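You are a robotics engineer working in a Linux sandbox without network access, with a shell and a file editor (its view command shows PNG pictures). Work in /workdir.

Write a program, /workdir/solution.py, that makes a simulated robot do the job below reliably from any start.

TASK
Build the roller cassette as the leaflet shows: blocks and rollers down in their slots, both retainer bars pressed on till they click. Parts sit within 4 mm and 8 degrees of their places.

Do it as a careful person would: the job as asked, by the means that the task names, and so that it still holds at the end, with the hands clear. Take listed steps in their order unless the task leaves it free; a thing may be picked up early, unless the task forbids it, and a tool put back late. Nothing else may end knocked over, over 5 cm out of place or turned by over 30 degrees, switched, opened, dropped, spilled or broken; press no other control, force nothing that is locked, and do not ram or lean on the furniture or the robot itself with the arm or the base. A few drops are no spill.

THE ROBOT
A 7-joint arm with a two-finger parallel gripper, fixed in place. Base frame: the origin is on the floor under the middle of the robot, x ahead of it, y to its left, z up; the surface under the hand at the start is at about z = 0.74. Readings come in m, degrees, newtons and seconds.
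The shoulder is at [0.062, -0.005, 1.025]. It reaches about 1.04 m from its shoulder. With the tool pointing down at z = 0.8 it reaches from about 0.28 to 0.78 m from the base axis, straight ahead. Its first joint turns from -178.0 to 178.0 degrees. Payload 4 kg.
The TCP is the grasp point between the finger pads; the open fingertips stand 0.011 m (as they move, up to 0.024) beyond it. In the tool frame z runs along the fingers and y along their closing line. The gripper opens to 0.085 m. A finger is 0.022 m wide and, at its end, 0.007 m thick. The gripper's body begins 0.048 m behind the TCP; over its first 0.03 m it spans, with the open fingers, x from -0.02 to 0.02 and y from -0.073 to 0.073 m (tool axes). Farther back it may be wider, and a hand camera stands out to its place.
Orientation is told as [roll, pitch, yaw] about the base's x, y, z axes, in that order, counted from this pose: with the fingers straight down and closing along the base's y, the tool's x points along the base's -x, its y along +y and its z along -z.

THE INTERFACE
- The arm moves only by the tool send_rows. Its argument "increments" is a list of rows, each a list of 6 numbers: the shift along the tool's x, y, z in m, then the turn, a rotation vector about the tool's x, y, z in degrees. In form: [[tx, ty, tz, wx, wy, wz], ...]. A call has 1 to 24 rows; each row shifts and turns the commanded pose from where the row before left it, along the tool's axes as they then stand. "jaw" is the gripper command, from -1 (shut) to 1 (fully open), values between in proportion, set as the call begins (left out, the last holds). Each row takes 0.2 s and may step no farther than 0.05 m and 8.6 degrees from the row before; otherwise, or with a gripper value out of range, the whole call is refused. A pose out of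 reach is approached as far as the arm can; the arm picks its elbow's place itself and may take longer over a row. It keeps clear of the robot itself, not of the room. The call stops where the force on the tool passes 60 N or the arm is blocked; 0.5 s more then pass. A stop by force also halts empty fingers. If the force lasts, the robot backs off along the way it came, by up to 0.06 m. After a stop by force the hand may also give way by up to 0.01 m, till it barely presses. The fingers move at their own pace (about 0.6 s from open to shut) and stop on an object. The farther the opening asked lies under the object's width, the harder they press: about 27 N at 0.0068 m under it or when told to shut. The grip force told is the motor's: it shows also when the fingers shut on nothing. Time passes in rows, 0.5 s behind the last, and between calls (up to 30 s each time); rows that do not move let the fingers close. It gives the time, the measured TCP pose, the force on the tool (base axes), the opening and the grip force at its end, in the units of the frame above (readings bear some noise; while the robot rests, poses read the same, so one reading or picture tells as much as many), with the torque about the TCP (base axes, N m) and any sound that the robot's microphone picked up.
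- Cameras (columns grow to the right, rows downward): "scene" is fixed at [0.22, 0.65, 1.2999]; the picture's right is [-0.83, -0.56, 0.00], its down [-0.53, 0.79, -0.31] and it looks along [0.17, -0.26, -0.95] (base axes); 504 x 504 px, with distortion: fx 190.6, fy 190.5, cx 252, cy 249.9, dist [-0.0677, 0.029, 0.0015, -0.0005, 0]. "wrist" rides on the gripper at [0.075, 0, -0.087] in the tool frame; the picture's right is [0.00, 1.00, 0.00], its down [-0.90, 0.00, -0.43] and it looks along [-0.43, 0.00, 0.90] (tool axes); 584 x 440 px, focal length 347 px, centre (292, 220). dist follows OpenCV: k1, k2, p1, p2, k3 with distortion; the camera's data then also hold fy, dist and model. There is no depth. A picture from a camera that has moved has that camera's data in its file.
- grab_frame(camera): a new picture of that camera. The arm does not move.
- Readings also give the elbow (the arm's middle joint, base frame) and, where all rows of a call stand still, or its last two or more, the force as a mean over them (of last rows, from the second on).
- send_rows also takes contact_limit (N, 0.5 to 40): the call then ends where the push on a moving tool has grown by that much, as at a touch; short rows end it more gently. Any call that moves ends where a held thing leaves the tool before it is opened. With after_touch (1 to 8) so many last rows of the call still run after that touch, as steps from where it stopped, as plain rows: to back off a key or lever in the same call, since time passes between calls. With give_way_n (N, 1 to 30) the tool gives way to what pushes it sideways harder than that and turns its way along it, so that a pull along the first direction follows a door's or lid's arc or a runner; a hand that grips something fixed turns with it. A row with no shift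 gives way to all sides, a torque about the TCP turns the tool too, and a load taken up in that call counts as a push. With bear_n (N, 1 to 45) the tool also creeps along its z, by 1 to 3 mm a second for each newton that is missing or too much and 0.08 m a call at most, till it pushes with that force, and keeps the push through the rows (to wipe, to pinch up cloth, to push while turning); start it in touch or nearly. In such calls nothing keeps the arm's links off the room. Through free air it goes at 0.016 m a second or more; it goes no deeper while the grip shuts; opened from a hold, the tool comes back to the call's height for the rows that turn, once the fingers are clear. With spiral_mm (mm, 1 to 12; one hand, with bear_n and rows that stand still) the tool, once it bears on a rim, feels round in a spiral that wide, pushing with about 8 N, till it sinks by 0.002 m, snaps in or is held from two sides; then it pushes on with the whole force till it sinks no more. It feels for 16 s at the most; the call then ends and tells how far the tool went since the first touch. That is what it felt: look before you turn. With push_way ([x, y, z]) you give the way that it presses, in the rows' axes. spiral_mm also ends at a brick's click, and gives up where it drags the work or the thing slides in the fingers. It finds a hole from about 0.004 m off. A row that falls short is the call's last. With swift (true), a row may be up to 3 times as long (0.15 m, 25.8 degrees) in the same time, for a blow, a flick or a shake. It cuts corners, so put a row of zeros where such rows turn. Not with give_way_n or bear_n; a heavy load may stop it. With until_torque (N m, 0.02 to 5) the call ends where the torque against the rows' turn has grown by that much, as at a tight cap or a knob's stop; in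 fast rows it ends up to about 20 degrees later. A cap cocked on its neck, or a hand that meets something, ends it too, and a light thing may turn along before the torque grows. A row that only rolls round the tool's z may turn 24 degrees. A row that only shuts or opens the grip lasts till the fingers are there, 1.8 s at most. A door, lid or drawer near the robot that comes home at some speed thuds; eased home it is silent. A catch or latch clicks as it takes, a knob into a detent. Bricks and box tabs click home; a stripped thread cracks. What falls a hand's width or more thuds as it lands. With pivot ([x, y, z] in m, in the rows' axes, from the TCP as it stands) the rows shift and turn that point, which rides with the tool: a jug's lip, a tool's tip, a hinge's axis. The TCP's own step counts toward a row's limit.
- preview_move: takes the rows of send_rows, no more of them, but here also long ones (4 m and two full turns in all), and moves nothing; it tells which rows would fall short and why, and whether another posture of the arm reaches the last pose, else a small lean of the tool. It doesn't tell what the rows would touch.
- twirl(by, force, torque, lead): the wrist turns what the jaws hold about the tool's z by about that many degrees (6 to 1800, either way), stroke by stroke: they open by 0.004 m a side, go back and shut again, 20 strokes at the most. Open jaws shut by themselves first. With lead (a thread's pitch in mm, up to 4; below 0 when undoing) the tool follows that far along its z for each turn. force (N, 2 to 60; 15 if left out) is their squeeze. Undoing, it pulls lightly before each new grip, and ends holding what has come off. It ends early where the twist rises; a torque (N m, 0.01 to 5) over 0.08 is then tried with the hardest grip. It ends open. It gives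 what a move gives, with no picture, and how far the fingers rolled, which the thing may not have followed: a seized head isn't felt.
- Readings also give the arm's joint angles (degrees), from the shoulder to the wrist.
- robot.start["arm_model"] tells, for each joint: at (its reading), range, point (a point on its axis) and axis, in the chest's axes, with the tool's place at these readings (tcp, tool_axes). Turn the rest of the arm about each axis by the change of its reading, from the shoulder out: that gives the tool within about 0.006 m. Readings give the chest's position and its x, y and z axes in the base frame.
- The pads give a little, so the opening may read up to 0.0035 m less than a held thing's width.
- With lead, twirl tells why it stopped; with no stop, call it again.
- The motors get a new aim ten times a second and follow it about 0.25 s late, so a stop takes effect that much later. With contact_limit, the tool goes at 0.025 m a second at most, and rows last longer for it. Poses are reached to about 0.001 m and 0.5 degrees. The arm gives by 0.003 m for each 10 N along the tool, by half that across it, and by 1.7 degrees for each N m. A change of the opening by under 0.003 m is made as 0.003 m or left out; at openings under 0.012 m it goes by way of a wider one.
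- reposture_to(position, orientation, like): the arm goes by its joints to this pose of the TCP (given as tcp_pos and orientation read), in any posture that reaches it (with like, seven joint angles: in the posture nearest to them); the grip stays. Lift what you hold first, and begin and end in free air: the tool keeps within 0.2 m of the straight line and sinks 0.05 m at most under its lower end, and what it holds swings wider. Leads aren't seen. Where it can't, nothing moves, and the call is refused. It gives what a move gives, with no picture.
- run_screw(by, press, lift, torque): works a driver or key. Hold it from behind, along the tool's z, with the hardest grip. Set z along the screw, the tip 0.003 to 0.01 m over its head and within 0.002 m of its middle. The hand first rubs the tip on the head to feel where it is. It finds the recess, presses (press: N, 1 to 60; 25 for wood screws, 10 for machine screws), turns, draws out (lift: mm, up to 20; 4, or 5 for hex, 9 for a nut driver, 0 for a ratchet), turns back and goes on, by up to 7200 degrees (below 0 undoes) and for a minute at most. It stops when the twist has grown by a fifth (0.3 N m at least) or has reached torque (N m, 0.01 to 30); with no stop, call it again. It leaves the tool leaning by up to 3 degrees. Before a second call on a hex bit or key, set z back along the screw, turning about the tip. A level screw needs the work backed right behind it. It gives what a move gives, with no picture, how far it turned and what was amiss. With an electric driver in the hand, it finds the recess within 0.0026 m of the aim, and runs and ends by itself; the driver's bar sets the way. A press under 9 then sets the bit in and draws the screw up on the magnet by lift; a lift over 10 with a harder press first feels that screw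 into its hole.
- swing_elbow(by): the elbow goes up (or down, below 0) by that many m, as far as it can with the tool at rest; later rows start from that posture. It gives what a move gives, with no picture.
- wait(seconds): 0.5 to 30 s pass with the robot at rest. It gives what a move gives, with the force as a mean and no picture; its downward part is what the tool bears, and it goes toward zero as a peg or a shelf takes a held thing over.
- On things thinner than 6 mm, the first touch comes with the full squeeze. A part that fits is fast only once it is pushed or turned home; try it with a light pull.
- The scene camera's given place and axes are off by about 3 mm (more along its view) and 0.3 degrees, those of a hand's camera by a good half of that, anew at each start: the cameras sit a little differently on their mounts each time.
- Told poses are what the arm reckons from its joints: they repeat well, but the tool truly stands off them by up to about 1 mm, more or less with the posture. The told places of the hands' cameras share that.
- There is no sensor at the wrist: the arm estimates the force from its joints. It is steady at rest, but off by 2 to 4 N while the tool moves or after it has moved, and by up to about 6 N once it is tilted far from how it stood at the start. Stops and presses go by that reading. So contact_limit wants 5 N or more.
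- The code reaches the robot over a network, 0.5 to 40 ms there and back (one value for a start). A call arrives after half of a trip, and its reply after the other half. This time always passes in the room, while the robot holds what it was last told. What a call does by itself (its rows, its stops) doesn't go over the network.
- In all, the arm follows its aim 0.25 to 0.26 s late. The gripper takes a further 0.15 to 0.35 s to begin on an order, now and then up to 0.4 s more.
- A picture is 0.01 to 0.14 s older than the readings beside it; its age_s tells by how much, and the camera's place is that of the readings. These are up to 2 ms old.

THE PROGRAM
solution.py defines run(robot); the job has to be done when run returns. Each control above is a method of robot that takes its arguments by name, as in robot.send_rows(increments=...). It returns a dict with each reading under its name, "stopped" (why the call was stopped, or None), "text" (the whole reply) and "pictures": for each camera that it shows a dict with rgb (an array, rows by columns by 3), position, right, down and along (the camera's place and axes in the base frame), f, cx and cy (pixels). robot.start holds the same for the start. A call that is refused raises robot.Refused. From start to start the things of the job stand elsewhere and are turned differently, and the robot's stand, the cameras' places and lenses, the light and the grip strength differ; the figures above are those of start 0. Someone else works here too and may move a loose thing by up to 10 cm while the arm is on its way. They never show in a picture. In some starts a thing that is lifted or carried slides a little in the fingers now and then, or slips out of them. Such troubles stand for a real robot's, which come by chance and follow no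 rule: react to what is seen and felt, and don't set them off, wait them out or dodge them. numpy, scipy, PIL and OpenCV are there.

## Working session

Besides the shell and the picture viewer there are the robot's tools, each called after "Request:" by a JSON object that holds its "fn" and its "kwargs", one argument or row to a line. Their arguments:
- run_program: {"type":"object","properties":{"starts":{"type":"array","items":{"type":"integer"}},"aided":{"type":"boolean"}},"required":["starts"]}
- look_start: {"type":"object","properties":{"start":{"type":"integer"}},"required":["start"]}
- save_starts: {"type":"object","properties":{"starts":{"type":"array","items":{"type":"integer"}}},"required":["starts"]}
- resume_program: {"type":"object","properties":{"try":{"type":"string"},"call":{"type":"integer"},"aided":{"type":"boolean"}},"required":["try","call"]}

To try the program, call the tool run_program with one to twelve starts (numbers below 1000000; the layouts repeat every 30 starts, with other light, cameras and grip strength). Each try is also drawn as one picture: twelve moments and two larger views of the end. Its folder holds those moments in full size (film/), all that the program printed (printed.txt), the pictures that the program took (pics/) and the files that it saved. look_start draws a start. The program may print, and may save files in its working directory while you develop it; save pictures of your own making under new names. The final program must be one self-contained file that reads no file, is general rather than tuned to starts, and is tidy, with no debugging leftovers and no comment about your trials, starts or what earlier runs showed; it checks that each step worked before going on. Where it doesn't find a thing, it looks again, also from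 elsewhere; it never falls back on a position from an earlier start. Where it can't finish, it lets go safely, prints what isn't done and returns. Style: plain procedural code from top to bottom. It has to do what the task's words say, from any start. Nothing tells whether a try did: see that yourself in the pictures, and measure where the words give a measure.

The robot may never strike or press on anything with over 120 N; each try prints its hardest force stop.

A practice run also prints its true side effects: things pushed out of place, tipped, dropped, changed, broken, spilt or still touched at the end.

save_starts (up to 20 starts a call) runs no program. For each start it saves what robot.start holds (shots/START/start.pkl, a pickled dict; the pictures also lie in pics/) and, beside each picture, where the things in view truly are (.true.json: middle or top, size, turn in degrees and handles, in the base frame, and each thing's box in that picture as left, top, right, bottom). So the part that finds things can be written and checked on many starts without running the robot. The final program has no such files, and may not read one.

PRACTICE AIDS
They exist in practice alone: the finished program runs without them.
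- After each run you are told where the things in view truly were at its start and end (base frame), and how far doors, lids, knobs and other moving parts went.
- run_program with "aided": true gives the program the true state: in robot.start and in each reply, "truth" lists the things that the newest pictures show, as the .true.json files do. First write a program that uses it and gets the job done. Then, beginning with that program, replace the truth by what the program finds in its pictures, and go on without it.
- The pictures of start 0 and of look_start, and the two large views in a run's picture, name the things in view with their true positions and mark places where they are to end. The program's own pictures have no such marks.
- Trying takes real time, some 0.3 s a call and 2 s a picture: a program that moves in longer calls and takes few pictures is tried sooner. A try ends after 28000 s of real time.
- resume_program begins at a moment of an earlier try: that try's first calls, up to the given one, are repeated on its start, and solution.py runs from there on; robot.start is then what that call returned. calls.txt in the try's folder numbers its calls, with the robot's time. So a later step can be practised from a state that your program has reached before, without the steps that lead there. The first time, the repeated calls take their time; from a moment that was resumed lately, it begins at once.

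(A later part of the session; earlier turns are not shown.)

```bash
cd /workdir && sed -n '86,100p' runs/014_start24/log.txt | cut -c1-140; echo; sed -n '104,123p' runs/014_start26/log.txt | cut -c1-140; echo; sed -n '127,160p' runs/014_start28/log.txt | cut -c1-140; sed -n 205,217p runs/014_start25/log.txt
```

```text
 SEARCH done
 plan 0.3s seat
 take low block (0.5242 0.3129 0.8139 y141.9) up1.0 r0.560 ax0 p0 r0 tw13
  look v029 take t=481
    lower ok=1 t=487.7 miss[0.6 0.6 -0.8 0.3 0.0 0.1] F[0.2 -0.8 1.1] gap30.4  
    set_jaw ok=1 t=488.8 miss[-0.2 -0.6 -0.0 0.2 0.0 0.1] F[-0.6 0.0 1.7] gap19.2  
 insert low block (-0.0850 -0.0210 0.0142 y0.0) r0.558
  look v030 sight t=494
    hold low q0.58 d[-0.1 0.2 -4.8] rot[0.3 -23.1 -0.3] ERR[0.2 -0.1 1.8]
    frame ok=1 q0.72 d[0.1 0.2 0.0 0.0 0.0 -0.1]
 put_down
 put_down
    lower ok=0 t=514.6 miss[2.2 0.7 -104.7 -0.2 0.2 0.1] F[0.0 0.1 0.1] gap18.8 stopped in row 13: touch 
    set_jaw ok=1 t=515.8 miss[-1.4 0.1 0.7 0.5 -0.3 -0.0] F[-1.3 -0.6 -0.5] gap24.8  
Not finished: there is no room on the table. Still to be fitted: low block, low block, low block, low block, metal roller, metal roller, tal

    sits=1 low block q0.50 d[-0.2 -0.2 0.9 -0.0 -0.0 0.1]
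 plan 0.3s seat
 take low block (0.4787 0.1216 0.7387 y46.7) up1.0 r0.436 ax0 p3 r0 tw-66
  look v021 take t=266
    lower ok=1 t=272.5 miss[0.1 -0.5 1.0 0.1 0.1 -0.1] F[0.1 -0.8 -1.1] gap30.8  
    set_jaw ok=1 t=273.8 miss[-0.0 0.1 -0.0 0.1 0.1 -0.0] F[0.1 -0.8 -1.0] gap19.2  
 insert low block (0.0850 -0.0210 0.0142 y0.0) r0.478
  look v022 sight t=283
    hold low q0.35 d[-10.7 0.0 11.9] rot[-0.2 160.3 -0.2] ERR[-7.7 0.2 -2.5]
    frame ok=1 q0.51 d[0.0 -0.5 0.0 0.0 0.0 -0.0]
 put_down
  look v023 put_down t=303
    hold low q0.44 d[9.7 -0.1 -0.6] rot[0.0 87.8 -0.3] ERR[1.9 -0.1 -2.6]
 put_down
  look v024 put_down t=323
    hold low q0.47 d[0.4 0.0 0.2] rot[0.0 0.3 -0.0] ERR[2.9 -0.7 -2.7]
    lower ok=0 t=338.1 miss[4.0 0.0 -8.5 -0.1 -0.0 -0.2] F[0.3 0.6 0.1] gap18.8 stopped in row 7: touch 
    release at [-231.1 68.9 18.4 75.8 -58.2 -58.4]
    set_jaw ok=1 t=340.1 miss[-0.1 -0.0 -0.0 -0.0 0.0 -0.0] F[0.3 -0.7 0.9] gap24.4  
Not finished: there is no room on the table. Still to be fitted: low block, low block, metal roller, metal roller, tall block, tall block, t

 plan 2.9s TABLE
 take low block (0.5141 0.6121 0.7484 y-85.8) up0.0 r0.762 ax1 p20 r0 tw-20
  look v027 take t=376
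    lower ok=1 t=382.9 miss[-0.1 -0.1 1.0 -0.0 -0.2 -0.1] F[-1.5 -1.6 0.8] gap38.0  
    set_jaw ok=1 t=384.1 miss[0.0 0.0 -0.1 -0.0 -0.1 -0.1] F[-1.6 -1.7 1.3] gap26.0  
 put_down
  look v028 put_down t=400
    hold low q0.60 d[0.3 0.0 0.4] rot[-0.1 0.1 -0.3] ERR[0.2 -0.8 0.5]
    lower ok=0 t=410.9 miss[1.7 0.7 -4.0 -0.1 -0.2 -0.3] F[0.0 -0.9 1.7] gap26.0 stopped in row 7: touch 
    release at [45.9 185.7 9.7 125.9 2.3 -126.2]
    set_jaw ok=1 t=413.3 miss[-0.0 0.0 0.0 -0.0 -0.0 0.0] F[-0.2 -0.9 1.0] gap32.0  
 plan 2.2s TABLE
 take low block (0.2277 0.3925 0.7479 y-180.0) up-0.0 r0.427 ax1 p0 r0 tw65
  look v029 take t=425
    lower ok=1 t=430.8 miss[0.1 -0.3 0.3 -0.0 0.1 -0.1] F[-0.4 -1.3 2.7] gap38.0  
    set_jaw ok=1 t=431.9 miss[-0.0 0.0 0.1 -0.0 0.1 -0.1] F[-0.5 -1.2 2.6] gap26.0  
 put_down
  look v030 put_down t=441
    hold low q0.73 d[-0.2 -0.0 0.3] rot[-0.2 0.4 0.3] ERR[-0.3 -0.6 1.7]
    lower ok=0 t=445.8 miss[0.7 0.6 -3.6 0.1 -0.0 -0.0] F[-1.2 -1.2 2.5] gap26.0 stopped in row 7: touch 
    release at [46.4 185.9 9.0 126.1 2.7 -126.2]
    set_jaw ok=1 t=447.8 miss[0.0 0.0 0.0 -0.0 -0.0 0.0] F[-1.2 -1.1 1.6] gap32.4  
 plan 2.2s TABLE
 take low block (0.2272 0.3927 0.7479 y41.2) up-0.0 r0.427 ax1 p0 r0 tw65
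  look v031 take t=457
    lower ok=1 t=464.7 miss[-0.3 -0.3 -0.1 -0.0 -0.1 -0.2] F[-0.2 -1.3 1.1] gap37.2  
    set_jaw ok=1 t=465.8 miss[-0.2 -0.3 0.1 0.1 0.4 -0.1] F[-0.8 -2.0 1.0] gap26.0  
 put_down
  look v032 put_down t=475
    hold low q0.75 d[-0.1 -0.1 0.3] rot[-0.1 0.4 0.1] ERR[-0.0 -0.1 1.6]
    lower ok=0 t=479.5 miss[-0.3 -0.4 -4.1 -0.2 0.0 -0.2] F[-0.7 -1.0 1.5] gap26.0 stopped in row 7: touch 
    release at [45.4 186.8 9.5 126.0 2.5 -125.9]
    set_jaw ok=1 t=481.6 miss[-0.1 0.1 0.0 0.5 -0.2 0.0] F[-0.2 -0.8 0.7] gap31.2  
 plan 2.1s TABLE
    set_jaw ok=1 t=550.5 miss[-0.0 -0.0 0.1 -0.2 0.2 -0.1] F[-0.9 -0.6 0.2] gap18.8  
 insert tall block (-0.0850 0.0210 0.0292 y180.0) r0.577
    INJECT drop tall block in move travel (0.4983 0.3754 0.8956 y47.6)
    DROPPED (injected)
    set_jaw ok=1 t=561.5 miss[0.0 0.0 -0.1 -0.0 0.1 -0.0] F[-0.8 -0.5 -0.7] gap24.9  
  look v040 sits t=564
    frame ok=1 q0.48 d[-0.2 -0.3 0.0 0.0 0.0 0.0]
    sits=0 tall block q0.02 d[0.1 -0.5 -0.7 0.0 0.0 -0.0]
 SEARCH tall block 3 2
  look v041 look_round t=570
  look v042 look_round t=578
    note_fallen 16.1s
  look v043 look_round t=599
```

```bash
cd /workdir; ls; wc -l src/*; cat src/a_geometry.py
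```

```text
build.sh
dbg.py
dev.py
ed.py
ev.sh
f1.py
f2.py
f3.py
f4.py
f5.py
geo.py
lib0.py
m.py
m2.py
m3.py
pics
runs
shots
solution.py
src
src_v1
st.py
start0
t0.py
t1.py
t10.py
t11.py
t12.py
t13.py
t14.py
t15.py
t16.py
t17.py
t18.py
t19.py
t2.py
t20.py
t21.py
t22.py
t23.py
t24.py
t25.py
t26.py
t3.py
t4.py
t5.py
t6.py
t7.py
t8.py
t9.py
t_cal.py
t_scene.py
tmp
tools_m.py
  247 src/a_geometry.py
  255 src/b_vision.py
  212 src/b_vision2.py
  206 src/c_motion.py
  250 src/d_know.py
  210 src/e_plan.py
  236 src/f_handle.py
 1616 total
"""Builds the roller cassette in the leaflet's order: low blocks, metal rollers, tall blocks,
rubber rollers, the adhesive roll and the two retainer bars.

Things are found by fitting edge models to the hand camera's pictures. Poses are 4 x 4 matrices
in metres, angles are degrees, and the shapes are given in millimetres. A block's x runs along
its notch, a bar's y along its length, and the x of a roller or the frame along the roller axis.
"""
from contextlib import suppress
from functools import cache
from itertools import islice, product
from types import SimpleNamespace

import cv2
import numpy as np
from scipy.fft import fft2, ifft2
from scipy.ndimage import gaussian_filter
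from scipy.spatial import ConvexHull
from scipy.spatial.transform import Rotation

MM = 0.001
SIDES = (-1, 1)


# ---------------------------------------------------------------- poses

def pose(x=0.0, y=0.0, z=0.0, yaw=0.0, pitch=0.0, roll=0.0):
    T = np.eye(4)
    T[:3, :3] = Rotation.from_euler("xyz", [roll, pitch, yaw], degrees=True).as_matrix()
    T[:3, 3] = x, y, z
    return T


def screw(step):
    """The pose for a shift and a rotation vector in degrees."""
    T = pose(*step[:3])
    T[:3, :3] = Rotation.from_rotvec(step[3:], degrees=True).as_matrix()
    return T


def step_between(A, B):
    """The shift and rotation vector, in A's axes, that lead to B."""
    D = inverse(A) @ B
    return np.r_[D[:3, 3], Rotation.from_matrix(D[:3, :3]).as_rotvec(degrees=True)]


def inverse(T):
    return np.linalg.inv(T)


def apply(T, points):
    return np.asarray(points) @ T[:3, :3].T + T[:3, 3]


def norm(v):
    return np.linalg.norm(v, axis=-1)


def unit(v):
    return np.asarray(v) / norm(v)


def angle_between(a, b):
    return np.degrees(np.arctan2(norm(np.cross(a, b)), np.dot(a, b)))


def wrap(angle):
    return (angle + 180) % 360 - 180


def heading(v):
    return np.degrees(np.arctan2(v[1], v[0]))


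def turned(T, rotation, point):
    """The pose, turned about a point by a rotation vector in the base's axes."""
    return pose(*point) @ screw(np.r_[0, 0, 0, rotation]) @ pose(*-np.asarray(point)) @ T


def rotation_onto(a, b):
    """The rotation vector that turns one direction onto another."""
    return Rotation.align_vectors([b], [a])[0].as_rotvec(degrees=True)


def apart(A, B):
    """The distance between two poses, seen from above."""
    return norm(A[:2, 3] - B[:2, 3])


DOWN = pose(pitch=180)


# ---------------------------------------------------------------- shapes

def slab(x, y, z, top_x=None, top_y=None):
    """The corners of a box, whose top may be narrowed to a chamfer."""
    rings = ((x, y, z[0]), (top_x or x, top_y or y, z[1]))
    return MM * np.array([[sorted(xs)[i], sorted(ys)[j], height] for xs, ys, height in rings
                          for i, j in ((0, 0), (1, 0), (1, 1), (0, 1))])


def ring(x, radius, count):
    angles = np.arange(count) * 2 * np.pi / count
    return np.c_[np.full(count, x), radius * np.cos(angles), radius * np.sin(angles)]


def faces_of(corners):
    return np.unique(ConvexHull(corners).equations.round(7), axis=0)


def outside_by(solids, points):
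    """How far each point lies outside the nearest of some convex solids."""
    return np.min([(points @ f[:, :3].T + f[:, 3]).max(1) for f in solids], axis=0)


def solid_model(hulls, **edges):
    """A thing made of convex hulls, with the box round it."""
    low, high = np.concatenate(hulls).min(0), np.concatenate(hulls).max(0)
    return SimpleNamespace(hulls=hulls, solids=[faces_of(hull) for hull in hulls], low=low, high=high,
                           box=np.c_[np.r_[np.eye(3), -np.eye(3)], np.r_[-high, low]], **edges)


def build_model(slabs=(), rods=(), spacing=1.5, pins=(), most=1000):
    """A thing made of slabs and of rods along x (from, to, radius), with at most so many points on each edge."""
    spacing, rods = spacing * MM, np.array(rods) * MM
    hulls = list(slabs) + [np.r_[ring(a, r, 16), ring(b, r, 16)] for a, b, r in rods]
    solids = [faces_of(hull) for hull in hulls]
    points, tangents = [], []
    for corners, i in product(slabs, range(4)):
        for a, b in (corners[[i, (i + 1) % 4]], corners[[i + 4, (i + 1) % 4 + 4]], corners[[i, i + 4]]):
            count = min(int(norm(b - a) / spacing + 0.3), most)
            points += [a + (b - a) * (k + 0.5) / count for k in range(count)]
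            tangents += [(b - a) / norm(b - a)] * count
    for a, b, radius in rods:
        for x in (a, b):
            rim = ring(x, radius, int(2 * np.pi * radius / spacing))
            points += list(rim)
            tangents += list(np.cross([1, 0, 0], rim) / radius)
    points, tangents = np.array(points), np.array(tangents)
    # Seams where two solids meet flush, and buried edges, don't show.
    u = np.cross(tangents, [0.31, 0.57, 0.76])
    u /= norm(u)[:, None]
    v = np.cross(tangents, u)
    filled = sum(outside_by(solids, points + 0.1 * MM * (u * np.cos(a) + v * np.sin(a))) < 0
                 for a in np.arange(24) * np.pi / 12)
    shown = (abs(filled - 12) > 1) & (filled < 23)
    skin = [points[::4]] + [ring(x, radius, 8) for a, b, radius in rods for x in np.arange(a, b, 4 * MM)]
    return solid_model(hulls + list(pins), rods=rods, spacing=spacing, points=points[shown], tangents=tangents[shown],
                       skin=np.concatenate(skin))


def frame_model():
    slabs = [slab((-110, 110), (-60, 60), (0, 9))]
    for s in SIDES:
        x = (80 * s, 90 * s)
        slabs.append(slab(x, (-12, 12), (9, 65.5)))
        for q in SIDES:
            slabs.append(slab(x, (12 * q, 30 * q), (9, 13.5)))
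            for a, b, foot in ((30, 50, 9), (4.35, 12, 65.5)):
                slabs.append(slab(x, (a * q, b * q), (foot, 83.5)))
                slabs.append(slab(x, (a * q, b * q), (83.5, 85.5), (81.8 * s, 88.2 * s),
                                  ((a + 1.8) * q, (b - 1.8) * q)))
    pins = [slab((82.5 * s, 87.5 * s), (37.5 * q, 42.5 * q), (85.5, 96)) for s, q in product(SIDES, SIDES)]
    return build_model(slabs, spacing=2, pins=pins)


def block_model(floor, height):
    slabs = []
    for x, half in (((-9.4, -5.25), 13), ((-5.25, 5.25), 8.65), ((5.25, 9.4), 13)):
        slabs.append(slab(x, (-half, half), (0, floor)))
        for q in SIDES:
            y = (4.3 * q, half * q)
            slabs.append(slab(x, y, (floor, height - 1.5)))
            slabs.append(slab(x, y, (height - 1.5, height), x, (5.8 * q, half * q)))
    return build_model(slabs, spacing=1.2)


def roller_model(half, radius, collar):
    return build_model(rods=[(-half, half, radius), (-97.3, 97.3, 3.8),
                             (collar - 3.2, collar, 6.3), (-collar, 3.2 - collar, 6.3)])


def bar_model():
    base, rib = slab((-8, 8), (-49.8, 49.8), (0, 11)), slab((-7.4, 7.4), (-24.6, 24.6), (11, 18))
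    return build_model([base, rib], spacing=1.2, most=16)


def cradle_model():
    slabs = [slab((-97, 97), (-132.5, 132.5), (0, 6))]
    ends = [-132.5] + [y + 4.5 * s for y in CRADLE_SEATS for s in SIDES] + [132.5]
    for s in SIDES:
        slabs.append(slab((83 * s, 91 * s), (-132.5, 132.5), (6, 26)))
        slabs += [slab((83 * s, 91 * s), ends[k:k + 2], (26, 32)) for k in range(0, len(ends), 2)]
    return build_model(slabs, spacing=3)


def leaflet_model():
    card = apply(pose(z=2 * MM, roll=60), slab((-213, 213), (0, 305), (-2, 0)))
    return build_model([card], spacing=6)


CRADLE_SEATS = (-108.5, -58.5, -8.5, 41.5, 101.5)
MODELS = {
    "frame": frame_model(),
    "cradle": cradle_model(),
    "leaflet": leaflet_model(),
    "low block": block_model(6.3, 14.2),
    "tall block": block_model(16.6, 26.3),
    "metal roller": roller_model(55, 11.85, 73.8),
    "rubber roller": roller_model(55, 11.85, 73.8),
    "adhesive roll": roller_model(52.3, 21.85, 78.5),
    "retainer bar": bar_model(),
}


def thing(kind, T, seen_from=np.inf):
    return SimpleNamespace(kind=kind, model=MODELS[kind], pose=T, seen_from=seen_from, first_eye=None, sure=True)


def clearance(points, things):
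    """The least distance between some points and some things, up to 15 mm."""
    least = 0.015
    for item in things:
        local = apply(inverse(item.pose), points)
        near = local[(local @ item.model.box[:, :3].T + item.model.box[:, 3]).max(1) < least]
        if len(near):
            least = min(least, outside_by(item.model.solids, near).min())
    return least


PALM = slab((-14.5, 14.5), (-20, 20), (-78, -48))


def fingertip(gap):
    """How far the fingertips stand beyond the TCP; they swing on an arc."""
    return np.sqrt(0.0575 ** 2 - (gap / 2 - 0.0057) ** 2) - 0.033


def finger_slabs(gap):
    """The pads, knuckles and links of both fingers, in the tool's axes."""
    y, tip = gap / 2 / MM, fingertip(gap) / MM
    slabs = []
    for s in SIDES:
        slabs.append(slab((-11, 11), (y * s, (y + 7) * s), (tip - 38, tip)))
        slabs.append(slab((-14, 14), ((y + 3) * s, (y + 32) * s), (tip - 52, tip - 5),
                          (-8, 8), ((y + 5) * s, (y + 10) * s)))
        slabs.append(slab((-20, 20), (8 * s, 68 * s), (-75, tip - 42), (-20, 20), ((y + 3) * s, (y + 31) * s)))
    return slabs
```

```bash
cd /workdir; cat src/e_plan.py
```

```text
# ---------------------------------------------------------------- planning grips

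# The hand's body, its camera and the wrist, in the tool's axes.
HAND = [slab((-40, 40), (-45, 45), (-200, -66)), slab((40, 110), (-30, 30), (-130, -75)),
        slab((-50, 50), (-50, 50), (-370, -200))]
FINGER_PLAY = 0.006
HOVER = 0.065


def surface_points(corners, spacing=0.005):
    counts = [int(norm(corners[k] - corners[0]) / spacing) + 2 for k in (1, 3, 4)]
    grid = np.array(list(product(*(np.linspace(0, 1, count) for count in counts))))
    u, v, w = grid[((grid == 0) | (grid == 1)).any(1)].T
    weights = np.array([(1 - u) * (1 - v), u * (1 - v), u * v, (1 - u) * v])
    return np.r_[weights * (1 - w), weights * w].T @ corners


@cache
def hand_points(gap):
    return np.concatenate([surface_points(corners) for corners in finger_slabs(gap) + [PALM]]
                          + [surface_points(corners, 0.008) for corners in HAND])


def is_upright(part):
    return family(part.kind) == "roller" or part.pose[2, 2] > 0.75


def grips(part, pitches, rolls):
    """The ways to close the fingers across a part, with the tool leaning by these angles."""
    size, middle = part.model.high - part.model.low, (part.model.high + part.model.low) / 2
    axes = [axis for axis in range(3) if size[axis] < 0.05 and axis != abs(part.pose[2, :3]).argmax()]
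    return [SimpleNamespace(axis=axis, side=side, pitch=pitch, roll=roll, width=size[axis], point=middle,
                            cost=abs(pitch) + abs(roll) * (0.5 if family(part.kind) == "roller" else 3))
            for axis, side, pitch, roll in product(axes, SIDES, pitches, rolls)]


def pick_pose(job, part, grip):
    """Where the tool takes a part: the pads' ends round its middle, as low as what it lies on allows."""
    roller = family(part.kind) == "roller"
    closing, up = grip.side * part.pose[:3, grip.axis], top_axis(part.pose)
    T = pose(*apply(part.pose, grip.point))
    T[:3, :3] = np.c_[np.cross(closing, up), closing, up]
    T = T @ pose(roll=grip.roll) @ pose(pitch=grip.pitch) @ DOWN
    T = T @ pose(z=(0.010 if roller else 0.007) - fingertip(grip.width))
    fingers = np.concatenate(finger_slabs(grip.width) + finger_slabs(grip.width + 2 * FINGER_PLAY))
    floor = job.table if roller else max(job.table, corners_of(part)[:, 2].min())
    return pose(z=max(0, floor + 0.0023 - apply(T, fingers)[:, 2].min())) @ T


def hold(part, grip, pick):
    """The part as the tool holds it, once it lies flat against the pads and midway between them."""
    flat = turned(part.pose, rotation_onto(grip.side * part.pose[:3, grip.axis], pick[:3, 1]), middle_of(part))
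    offset = inverse(pick) @ flat
    offset[1, 3] -= middle_of(thing(part.kind, offset))[1]
    return SimpleNamespace(kind=part.kind, width=grip.width, offset=offset, first_offset=offset)


def awkwardness(job, T):
    """What a tool pose costs for nearing a joint's stop or leaving the known ground; infinite where it won't do."""
    swivel, bend, turn = wrist_angles(job, T)
    tip, camera, wrist = off_ground(job, apply(T, [[0, 0, 0], [0.11, 0, -0.1], [0, 0, -WRIST]]))
    overhang = max(0, max(camera, wrist + 0.05) - max(tip, 0))
    if swivel > 100 or not 10 < bend < 108 or abs(turn) > 160 or overhang > 0.125:
        return np.inf
    if stretch(job, pose(z=0.012) @ T) > ARM_REACH + MM:
        return np.inf
    return 0.1 * max(0, abs(turn) - 100) + 40 * overhang


def room_to_pick(job, part, grip):
    pick, points = pick_pose(job, part, grip), hand_points(grip.width + 2 * FINGER_PLAY)
    if apply(pick, np.concatenate(HAND))[:, 2].min() < job.table + 0.008:
        return 0
    hover = pick @ pose(z=-HOVER)
    return min(clearance(apply(T, points), all_things(job, part))
               for T in (pick, pick @ pose(z=-HOVER / 2), hover, pose(z=0.04) @ hover))


def best_plan(options, room):
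    """The cheapest option, counting a lack of room as a cost too."""
    best, least = None, np.inf
    for option in sorted(options, key=lambda option: option.cost):
        if option.cost >= least:
            break
        space = room(option)
        cost = option.cost + 3 * max(0, 7 - space / MM)
        if space > 1.5 * MM and cost < least:
            best, least = option, cost
    return best


def plan_for_seat(job, part, seat):
    """A grip that takes an upright part where it lies and fits it into its seat, if there is one."""
    roller, options = family(part.kind) == "roller", []
    for grip in grips(part, range(-24, 25, 3) if roller else (-6, -3, 0, 3, 6), range(-24, 25, 4) if roller else (0,)):
        pick = pick_pose(job, part, grip)
        if grip.axis != int(roller) or awkwardness(job, pick) == np.inf:
            continue
        for half_turn in (0, 180):
            goal = seat @ pose(yaw=half_turn)
            T = job.frame.pose @ goal @ inverse(hold(part, grip, pick).offset)
            reachable = leaned(job, pose(z=0.024) @ T)
            cost = grip.cost + awkwardness(job, pick) + awkwardness(job, pose(z=-0.012) @ reachable)
            cost += 3 * angle_between(T[:3, 2], reachable[:3, 2]) + 0.01 * abs(twist(job, T) - twist(job, pick))
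            options.append(SimpleNamespace(part=part, grip=grip, seat=goal, tool=T, cost=cost))

    def room(option):
        points = apply(option.tool, hand_points(option.grip.width + 0.005))
        at_seat = clearance(points, all_things(job, part))
        return min(at_seat + 2 * MM, room_to_pick(job, part, option.grip)) if at_seat > 0 else 0

    return best_plan(options, room)


def laid_down(job, part):
    """The part as it comes to rest on the table."""
    T = unrolled(part.pose) if family(part.kind) == "roller" else part.pose
    T = turned(T, rotation_onto(top_axis(T), [0, 0, 1]), middle_of(part))
    return thing(part.kind, pose(z=job.table - corners_of(thing(part.kind, T))[:, 2].min()) @ T)


def tipping_plans(job, part):
    """The grips with which a fallen part is tipped about the fingers' closing line toward upright."""
    tips = [(grip, 90 if grip.pitch < 0 else -90) for grip in grips(part, (-35, 55), [0])]
    if family(part.kind) == "bar":
        # A bar on its side is taken by the ends of its rib, and tipped till it drops onto its base.
        tips = [(SimpleNamespace(axis=1, side=side, pitch=0, roll=0, width=0.0492, point=[0, 0, 0.0235]), 58)
                for side in SIDES]
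    plans = []
    for grip, tip in tips:
        flat = laid_down(job, part).pose
        rest = turned(flat, tip * grip.side * flat[:3, grip.axis], flat[:3, 3])
        cost = awkwardness(job, pick_pose(job, part, grip))
        if rest[2, 2] > flat[2, 2] + 0.5 and cost < np.inf:
            plans.append(SimpleNamespace(part=part, grip=grip, seat=None, rest=rest, cost=cost))
    return plans


def free_spots(job, part, count=8):
    """Open places on the known ground within easy reach, each with a cost for how near other things stand."""
    spots = ground_spots(job, 0.01, -0.02)
    spots = spots[abs(norm(spots - job.shoulder[:2]) - 0.51) < 0.15]
    space = np.full(len(spots), 0.09)
    for item in all_things(job, part):
        corners = corners_of(item)
        outline = ConvexHull(corners[:, :2]).equations
        tallness = min(corners[:, 2].max() - job.table, 0.09)
        space = np.minimum(space, (spots @ outline[:, :2].T + outline[:, 2]).max(1) - 0.6 * tallness)
    costs = 20 * norm(spots - part.pose[:2, 3]) - 1000 * space
    chosen = []
    for index in np.argsort(costs):
        if len(chosen) < count and all(norm(spots[index] - spot) > 0.05 for spot, _ in chosen):
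            chosen.append((spots[index], costs[index]))
    return chosen


def put_pose(job, part, held, rest):
    """Where the tool sets a held part down, resting as told, so that it can be taken on from there."""
    box = apply(held.offset, surface_points(slab(*zip(part.model.low / MM, part.model.high / MM))))
    points, options = np.r_[hand_points(held.width + 2 * FINGER_PLAY), box], []
    for (spot, cost), yaw in product(free_spots(job, part), range(0, 360, 15)):
        T = pose(yaw=yaw) @ rest
        T = pose(*spot - middle_of(thing(part.kind, T))[:2]) @ T @ inverse(held.offset)
        T = pose(z=job.table - apply(T, points)[:, 2].min()) @ T
        cost += awkwardness(job, T) + 0.02 * abs(twist(job, T) - twist(job, job.tool))
        options.append(SimpleNamespace(tool=T, cost=cost))

    def room(option):
        laid = laid_down(job, thing(part.kind, option.tool @ held.offset))
        space = min(clearance(apply(T, points), all_things(job, part)) for T in (option.tool, pose(z=0.04) @ option.tool))
        if space < 0.008 or apply(option.tool, box)[:, 2].min() > job.table + 0.004:
            return 0
        elsewhere = altered(job, loose=[other for other in job.loose if other is not part])
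        onward = is_upright(laid) or any(room_to_pick(elsewhere, laid, plan.grip) > 0.004
                                         for plan in tipping_plans(job, laid))
        return space - 0.005 if onward else 0

    best = best_plan(options, room)
    return None if best is None else best.tool


def plan_for_table(job, part):
    """A grip that brings a part to an open place within easy reach, tipping it toward upright if it has fallen."""
    options = [] if is_upright(part) else tipping_plans(job, part)
    for grip in grips(part, range(-30, 31, 5), range(-20, 21, 4)):
        cost = 200 + grip.cost + awkwardness(job, pick_pose(job, part, grip))
        options.append(SimpleNamespace(part=part, grip=grip, seat=None, rest=laid_down(job, part).pose, cost=cost))

    def room(option):
        space = room_to_pick(job, part, option.grip)
        held = hold(part, option.grip, pick_pose(job, part, option.grip))
        return space if space > 1.5 * MM and put_pose(job, part, held, option.rest) is not None else 0

    return best_plan(options, room)


def choose_plan(job, kind, seat):
    """Prefers a part that can go straight into the seat, unless another has fallen into the frame."""
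    parts = parts_of(job, kind)
    in_frame = [part for part in parts if (abs(apply(inverse(job.frame.pose), middle_of(part))) < [0.11, 0.06, 1]).all()]
    for group in (in_frame, parts):
        for part in filter(is_upright, group):
            if plan := plan_for_seat(job, part, seat):
                return plan
        for part in group:
            if plan := plan_for_table(job, part):
                return plan
    return None
```

```bash
cd /workdir; cat src/f_handle.py
```

```text
# ---------------------------------------------------------------- handling the parts

# The height in the frame from which each kind of part is lowered, and that above which it has play.
ENTRY = {"low block": (91, 91), "tall block": (91, 91), "metal roller": (101, 36), "rubber roller": (101, 62),
         "adhesive roll": (101, 101), "retainer bar": (101, 101)}


def release(job):
    """Opens a little and draws the fingers straight up."""
    move(job, pose(z=job.tool[2, 3] - job.aim[2, 3]) @ job.aim)
    open_up(job)


def open_up(job):
    held, job.held = job.held, None
    job.last_seen[held.kind] = middle_of(thing(held.kind, job.tool @ held.offset))[:2]
    set_jaw(job, held.width + 0.006)
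    move(job, leaned(job, pose(z=0.03) @ job.aim), 0.01)


def take(job, part, grip):
    """Looks at a part from close above, grips it and lifts it. Tells whether it is in the hand."""
    hover, opening = pick_pose(job, part, grip) @ pose(z=-HOVER), grip.width + 2 * FINGER_PLAY
    if not travel(job, hover, jaw=jaw_for(opening)):
        forget(job, part)
        return False
    note_parts(job, look(job))
    if not any(other is part for other in job.loose) or room_to_pick(job, part, grip) < MM:
        return False
    forget(job, part)
    pick = pick_pose(job, part, grip)
    if settle(job, pick @ pose(z=-0.035)):
        lower(job, pick, 8)
    if norm(step_between(job.tool, pick)[:3]) < 3 * MM:
        set_jaw(job, 0)
    if not grip_fits(job, grip.width):
        set_jaw(job, opening)
        move(job, hover)
        return False
    job.held = hold(part, grip, job.tool)
    move(job, pose(z=0.012) @ job.aim, 0.006)
    move(job, job.aim @ pose(z=-0.04), 0.015)
    return True


def put_down(job, rest=None):
    """Sets the held part down on an open place of the table, resting as told or else as it is held."""
    part = in_hand(job)[0]
    rest = laid_down(job, part).pose if rest is None else rest
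    for attempt in range(5):
        T = put_pose(job, in_hand(job)[0], job.held, rest)
        if T is None:
            break
        if attempt and apart(T, job.aim) < 0.03 and norm(step_between(job.aim, T)[3:]) < 20:
            move(job, pose(z=0.03) @ T)
            lower(job, pose(z=-0.004) @ T, 6)
            job.loose.append(laid_down(job, in_hand(job)[0]))
            release(job)
            return
        travel(job, pose(z=0.05) @ T)
        view = look(job)
        measure_hold(job, view)
        note_parts(job, view)
    raise Unfinished("there is no room on the table")


def over_seat(job, seat, height):
    """The tool pose that holds the part straight above its seat, at a height in the frame."""
    return leaned(job, job.frame.pose @ pose(z=height - seat[2, 3]) @ seat @ inverse(job.held.offset))


def above_seat_by(job, seat):
    return (inverse(job.frame.pose) @ job.tool @ job.held.offset)[2, 3] - seat[2, 3]


def sight(job):
    """Measures the part in the hand and the frame in one picture. Tells whether both were seen."""
    view = look(job)
    quality = measure_hold(job, view)
    if locate_frame(job, view, in_hand(job)):
        return quality > 0.3
    look_round(job, job.frame.pose[:2, 3], 0.25)
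    return False


def held_well(job, seat):
    """Tells whether the hand has room at the seat, with the part as it now sits in the fingers."""
    T = job.frame.pose @ seat @ inverse(job.held.offset)
    return (angle_between(T[:3, 2], [0, 0, -1]) < 35
            and clearance(apply(T, hand_points(job.held.width)), all_things(job)) > -MM)


def line_up(job, seat, height):
    """Brings the held part above its seat, guided by two pictures. Tells whether it stands ready."""
    return (travel(job, over_seat(job, seat, height + 0.035)) and sight(job) and held_well(job, seat)
            and settle(job, over_seat(job, seat, height)) and sight(job) and held_well(job, seat)
            and settle(job, over_seat(job, seat, height)))


def bottom_out(job, seat):
    """Lowers the held part till it bears. Tells whether that was at the height of its seat."""
    enough = (5 if job.held.kind == "retainer bar" else 3.3) * MM
    for force in (9, 12, 15, 15, 15):
        goal = pose(z=-max(above_seat_by(job, seat), 0) - 0.003) @ job.tool
        touched = not lower(job, goal, force) or job.tool[2, 3] > goal[2, 3] + 0.0015
        if job.clicked or touched and above_seat_by(job, seat) < enough:
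            return True
    return False


def insert(job, seat):
    """Lowers the held part into its seat and lets go. Tells whether it went all the way down."""
    entry, tight = (height * MM for height in ENTRY[job.held.kind])
    for _ in range(3):
        if held_well(job, seat) and line_up(job, seat, entry):
            if tight < entry and lower(job, over_seat(job, seat, tight), 8):
                settle(job, over_seat(job, seat, tight))
            if bottom_out(job, seat):
                release(job)
                return True
            lower(job, pose(z=entry - seat[2, 3] - above_seat_by(job, seat)) @ job.tool, 25)
    put_down(job)
    return False


def in_seat(job, part, seat):
    """Tells whether a part has its seat's place and direction."""
    wanted = thing(part.kind, job.frame.pose @ seat)
    axis = np.argmax(part.model.high - part.model.low) if family(part.kind) != "block" else 0
    offset = middle_of(part) - middle_of(wanted)
    return (norm(offset[:2]) < 3 * MM and abs(offset[2]) < (6 if family(part.kind) == "bar" else 3.5) * MM
            and abs(part.pose[:3, axis] @ wanted.pose[:3, axis]) > 0.99 and is_upright(part))


def sits(job, kind, seat):
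    """Looks from above whether a part is in its seat."""
    move(job, leaned(job, pose(z=job.table + 0.145 - job.aim[2, 3]) @ job.aim), 0.02)
    view = look(job)
    locate_frame(job, view, [thing(kind, job.frame.pose @ seat)])
    others = [job.frame] + assembled(job)
    part = thing(kind, fit([view], MODELS[kind], job.frame.pose @ seat, (1, 1, 2, 0.3, 0.3, 0.5), others))
    return score(unexplained(view, others), part.model, part.pose, others) > 0.11 and in_seat(job, part, seat)


def place(job, kind, seat, wanted):
    """Brings one of the parts of a kind into a seat; wanted is how many of them should still be loose."""
    looked_again = False
    for _ in range(16):
        if len(parts_of(job, kind)) < wanted:
            search(job, kind, wanted)
        for part in parts_of(job, kind):
            if in_seat(job, part, seat):
                forget(job, part)
                return
        plan = choose_plan(job, kind, seat)
        if plan is None:
            if looked_again:
                raise Unfinished(f"no {kind} can be gripped")
            looked_again = True
            for part in parts_of(job, kind):
                forget(job, part)
            continue
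        try:
            if not take(job, plan.part, plan.grip):
                continue
            if plan.seat is None:
                put_down(job, plan.rest)
            elif insert(job, plan.seat) and sits(job, kind, seat):
                return
        except Dropped:
            open_up(job)
            if norm(job.last_seen[kind] - (job.frame.pose @ seat)[:2, 3]) < 0.01 and sits(job, kind, seat):
                return
    raise Unfinished(f"a {kind} could not be brought into its seat")


def press(job, seat):
    """Presses a bar home with the shut fingertips on its rib, till it clicks."""
    for along in (0, -0.012, 0.012):
        rib = job.frame.pose @ seat @ pose(0, along, MODELS["retainer bar"].high[2])
        top = min((rib @ pose(z=fingertip(0), yaw=half_turn) @ DOWN for half_turn in (0, 180)),
                  key=lambda T: abs(twist(job, T) - twist(job, job.tool)))
        above = leaned(job, pose(z=0.012) @ top)
        if travel(job, above, jaw=-1) and settle(job, above):
            lower(job, leaned(job, top), 6)
            while job.reading["contact_force"][2] < (22 if job.clicked else 40) and job.aim[2, 3] > top[2, 3] - 0.028:
                move(job, pose(z=-0.002) @ job.aim)
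            move(job, leaned(job, pose(z=0.03) @ top))
            if job.clicked:
                return
    raise Unfinished("a retainer bar did not click")


def let_go(job):
    """Leaves whatever is held on the table, or else on what lies below the hand."""
    with suppress(Unfinished, Dropped, job.robot.Refused):
        if job.held:
            put_down(job)
    with suppress(Unfinished, Dropped, job.robot.Refused):
        if job.held:
            lower(job, pose(z=job.table - job.aim[2, 3]) @ job.aim, 6)
    if job.held:
        open_up(job)


def steps():
    """The parts and their seats in the frame, in the leaflet's order."""
    slots = list(product((-0.085, 0.085), (-0.021, 0.021)))
    return ([("low block", pose(x, y, 0.0142)) for x, y in slots]
            + [("metal roller", pose(0, y, 0.024)) for y in (-0.021, 0.021)]
            + [("tall block", pose(x, y, 0.0292)) for x, y in slots]
            + [("rubber roller", pose(0, y, 0.0486)) for y in (-0.021, 0.021)]
            + [("adhesive roll", pose(0, 0, 0.075))]
            + [("retainer bar", pose(x, 0, 0.086)) for x in (-0.085, 0.085)])


def run(robot):
    job, to_do = begin(robot), steps()
    try:
        survey(job)
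        while to_do:
            kind, seat = to_do[0]
            job.clicked = False
            place(job, kind, seat, sum(other == kind for other, _ in to_do))
            if kind == "retainer bar":
                press(job, seat)
            job.last_seen.pop(kind, None)
            job.placed.append(to_do.pop(0))
        print("The cassette is built.")
    except (Unfinished, robot.Refused) as reason:
        let_go(job)
        print(f"Not finished: {reason}. Still to be fitted: {', '.join(kind for kind, _ in to_do)}.")
    with suppress(Unfinished):
        move(job, within_reach(job, pose(z=job.table + 0.25 - job.aim[2, 3]) @ job.aim))
```

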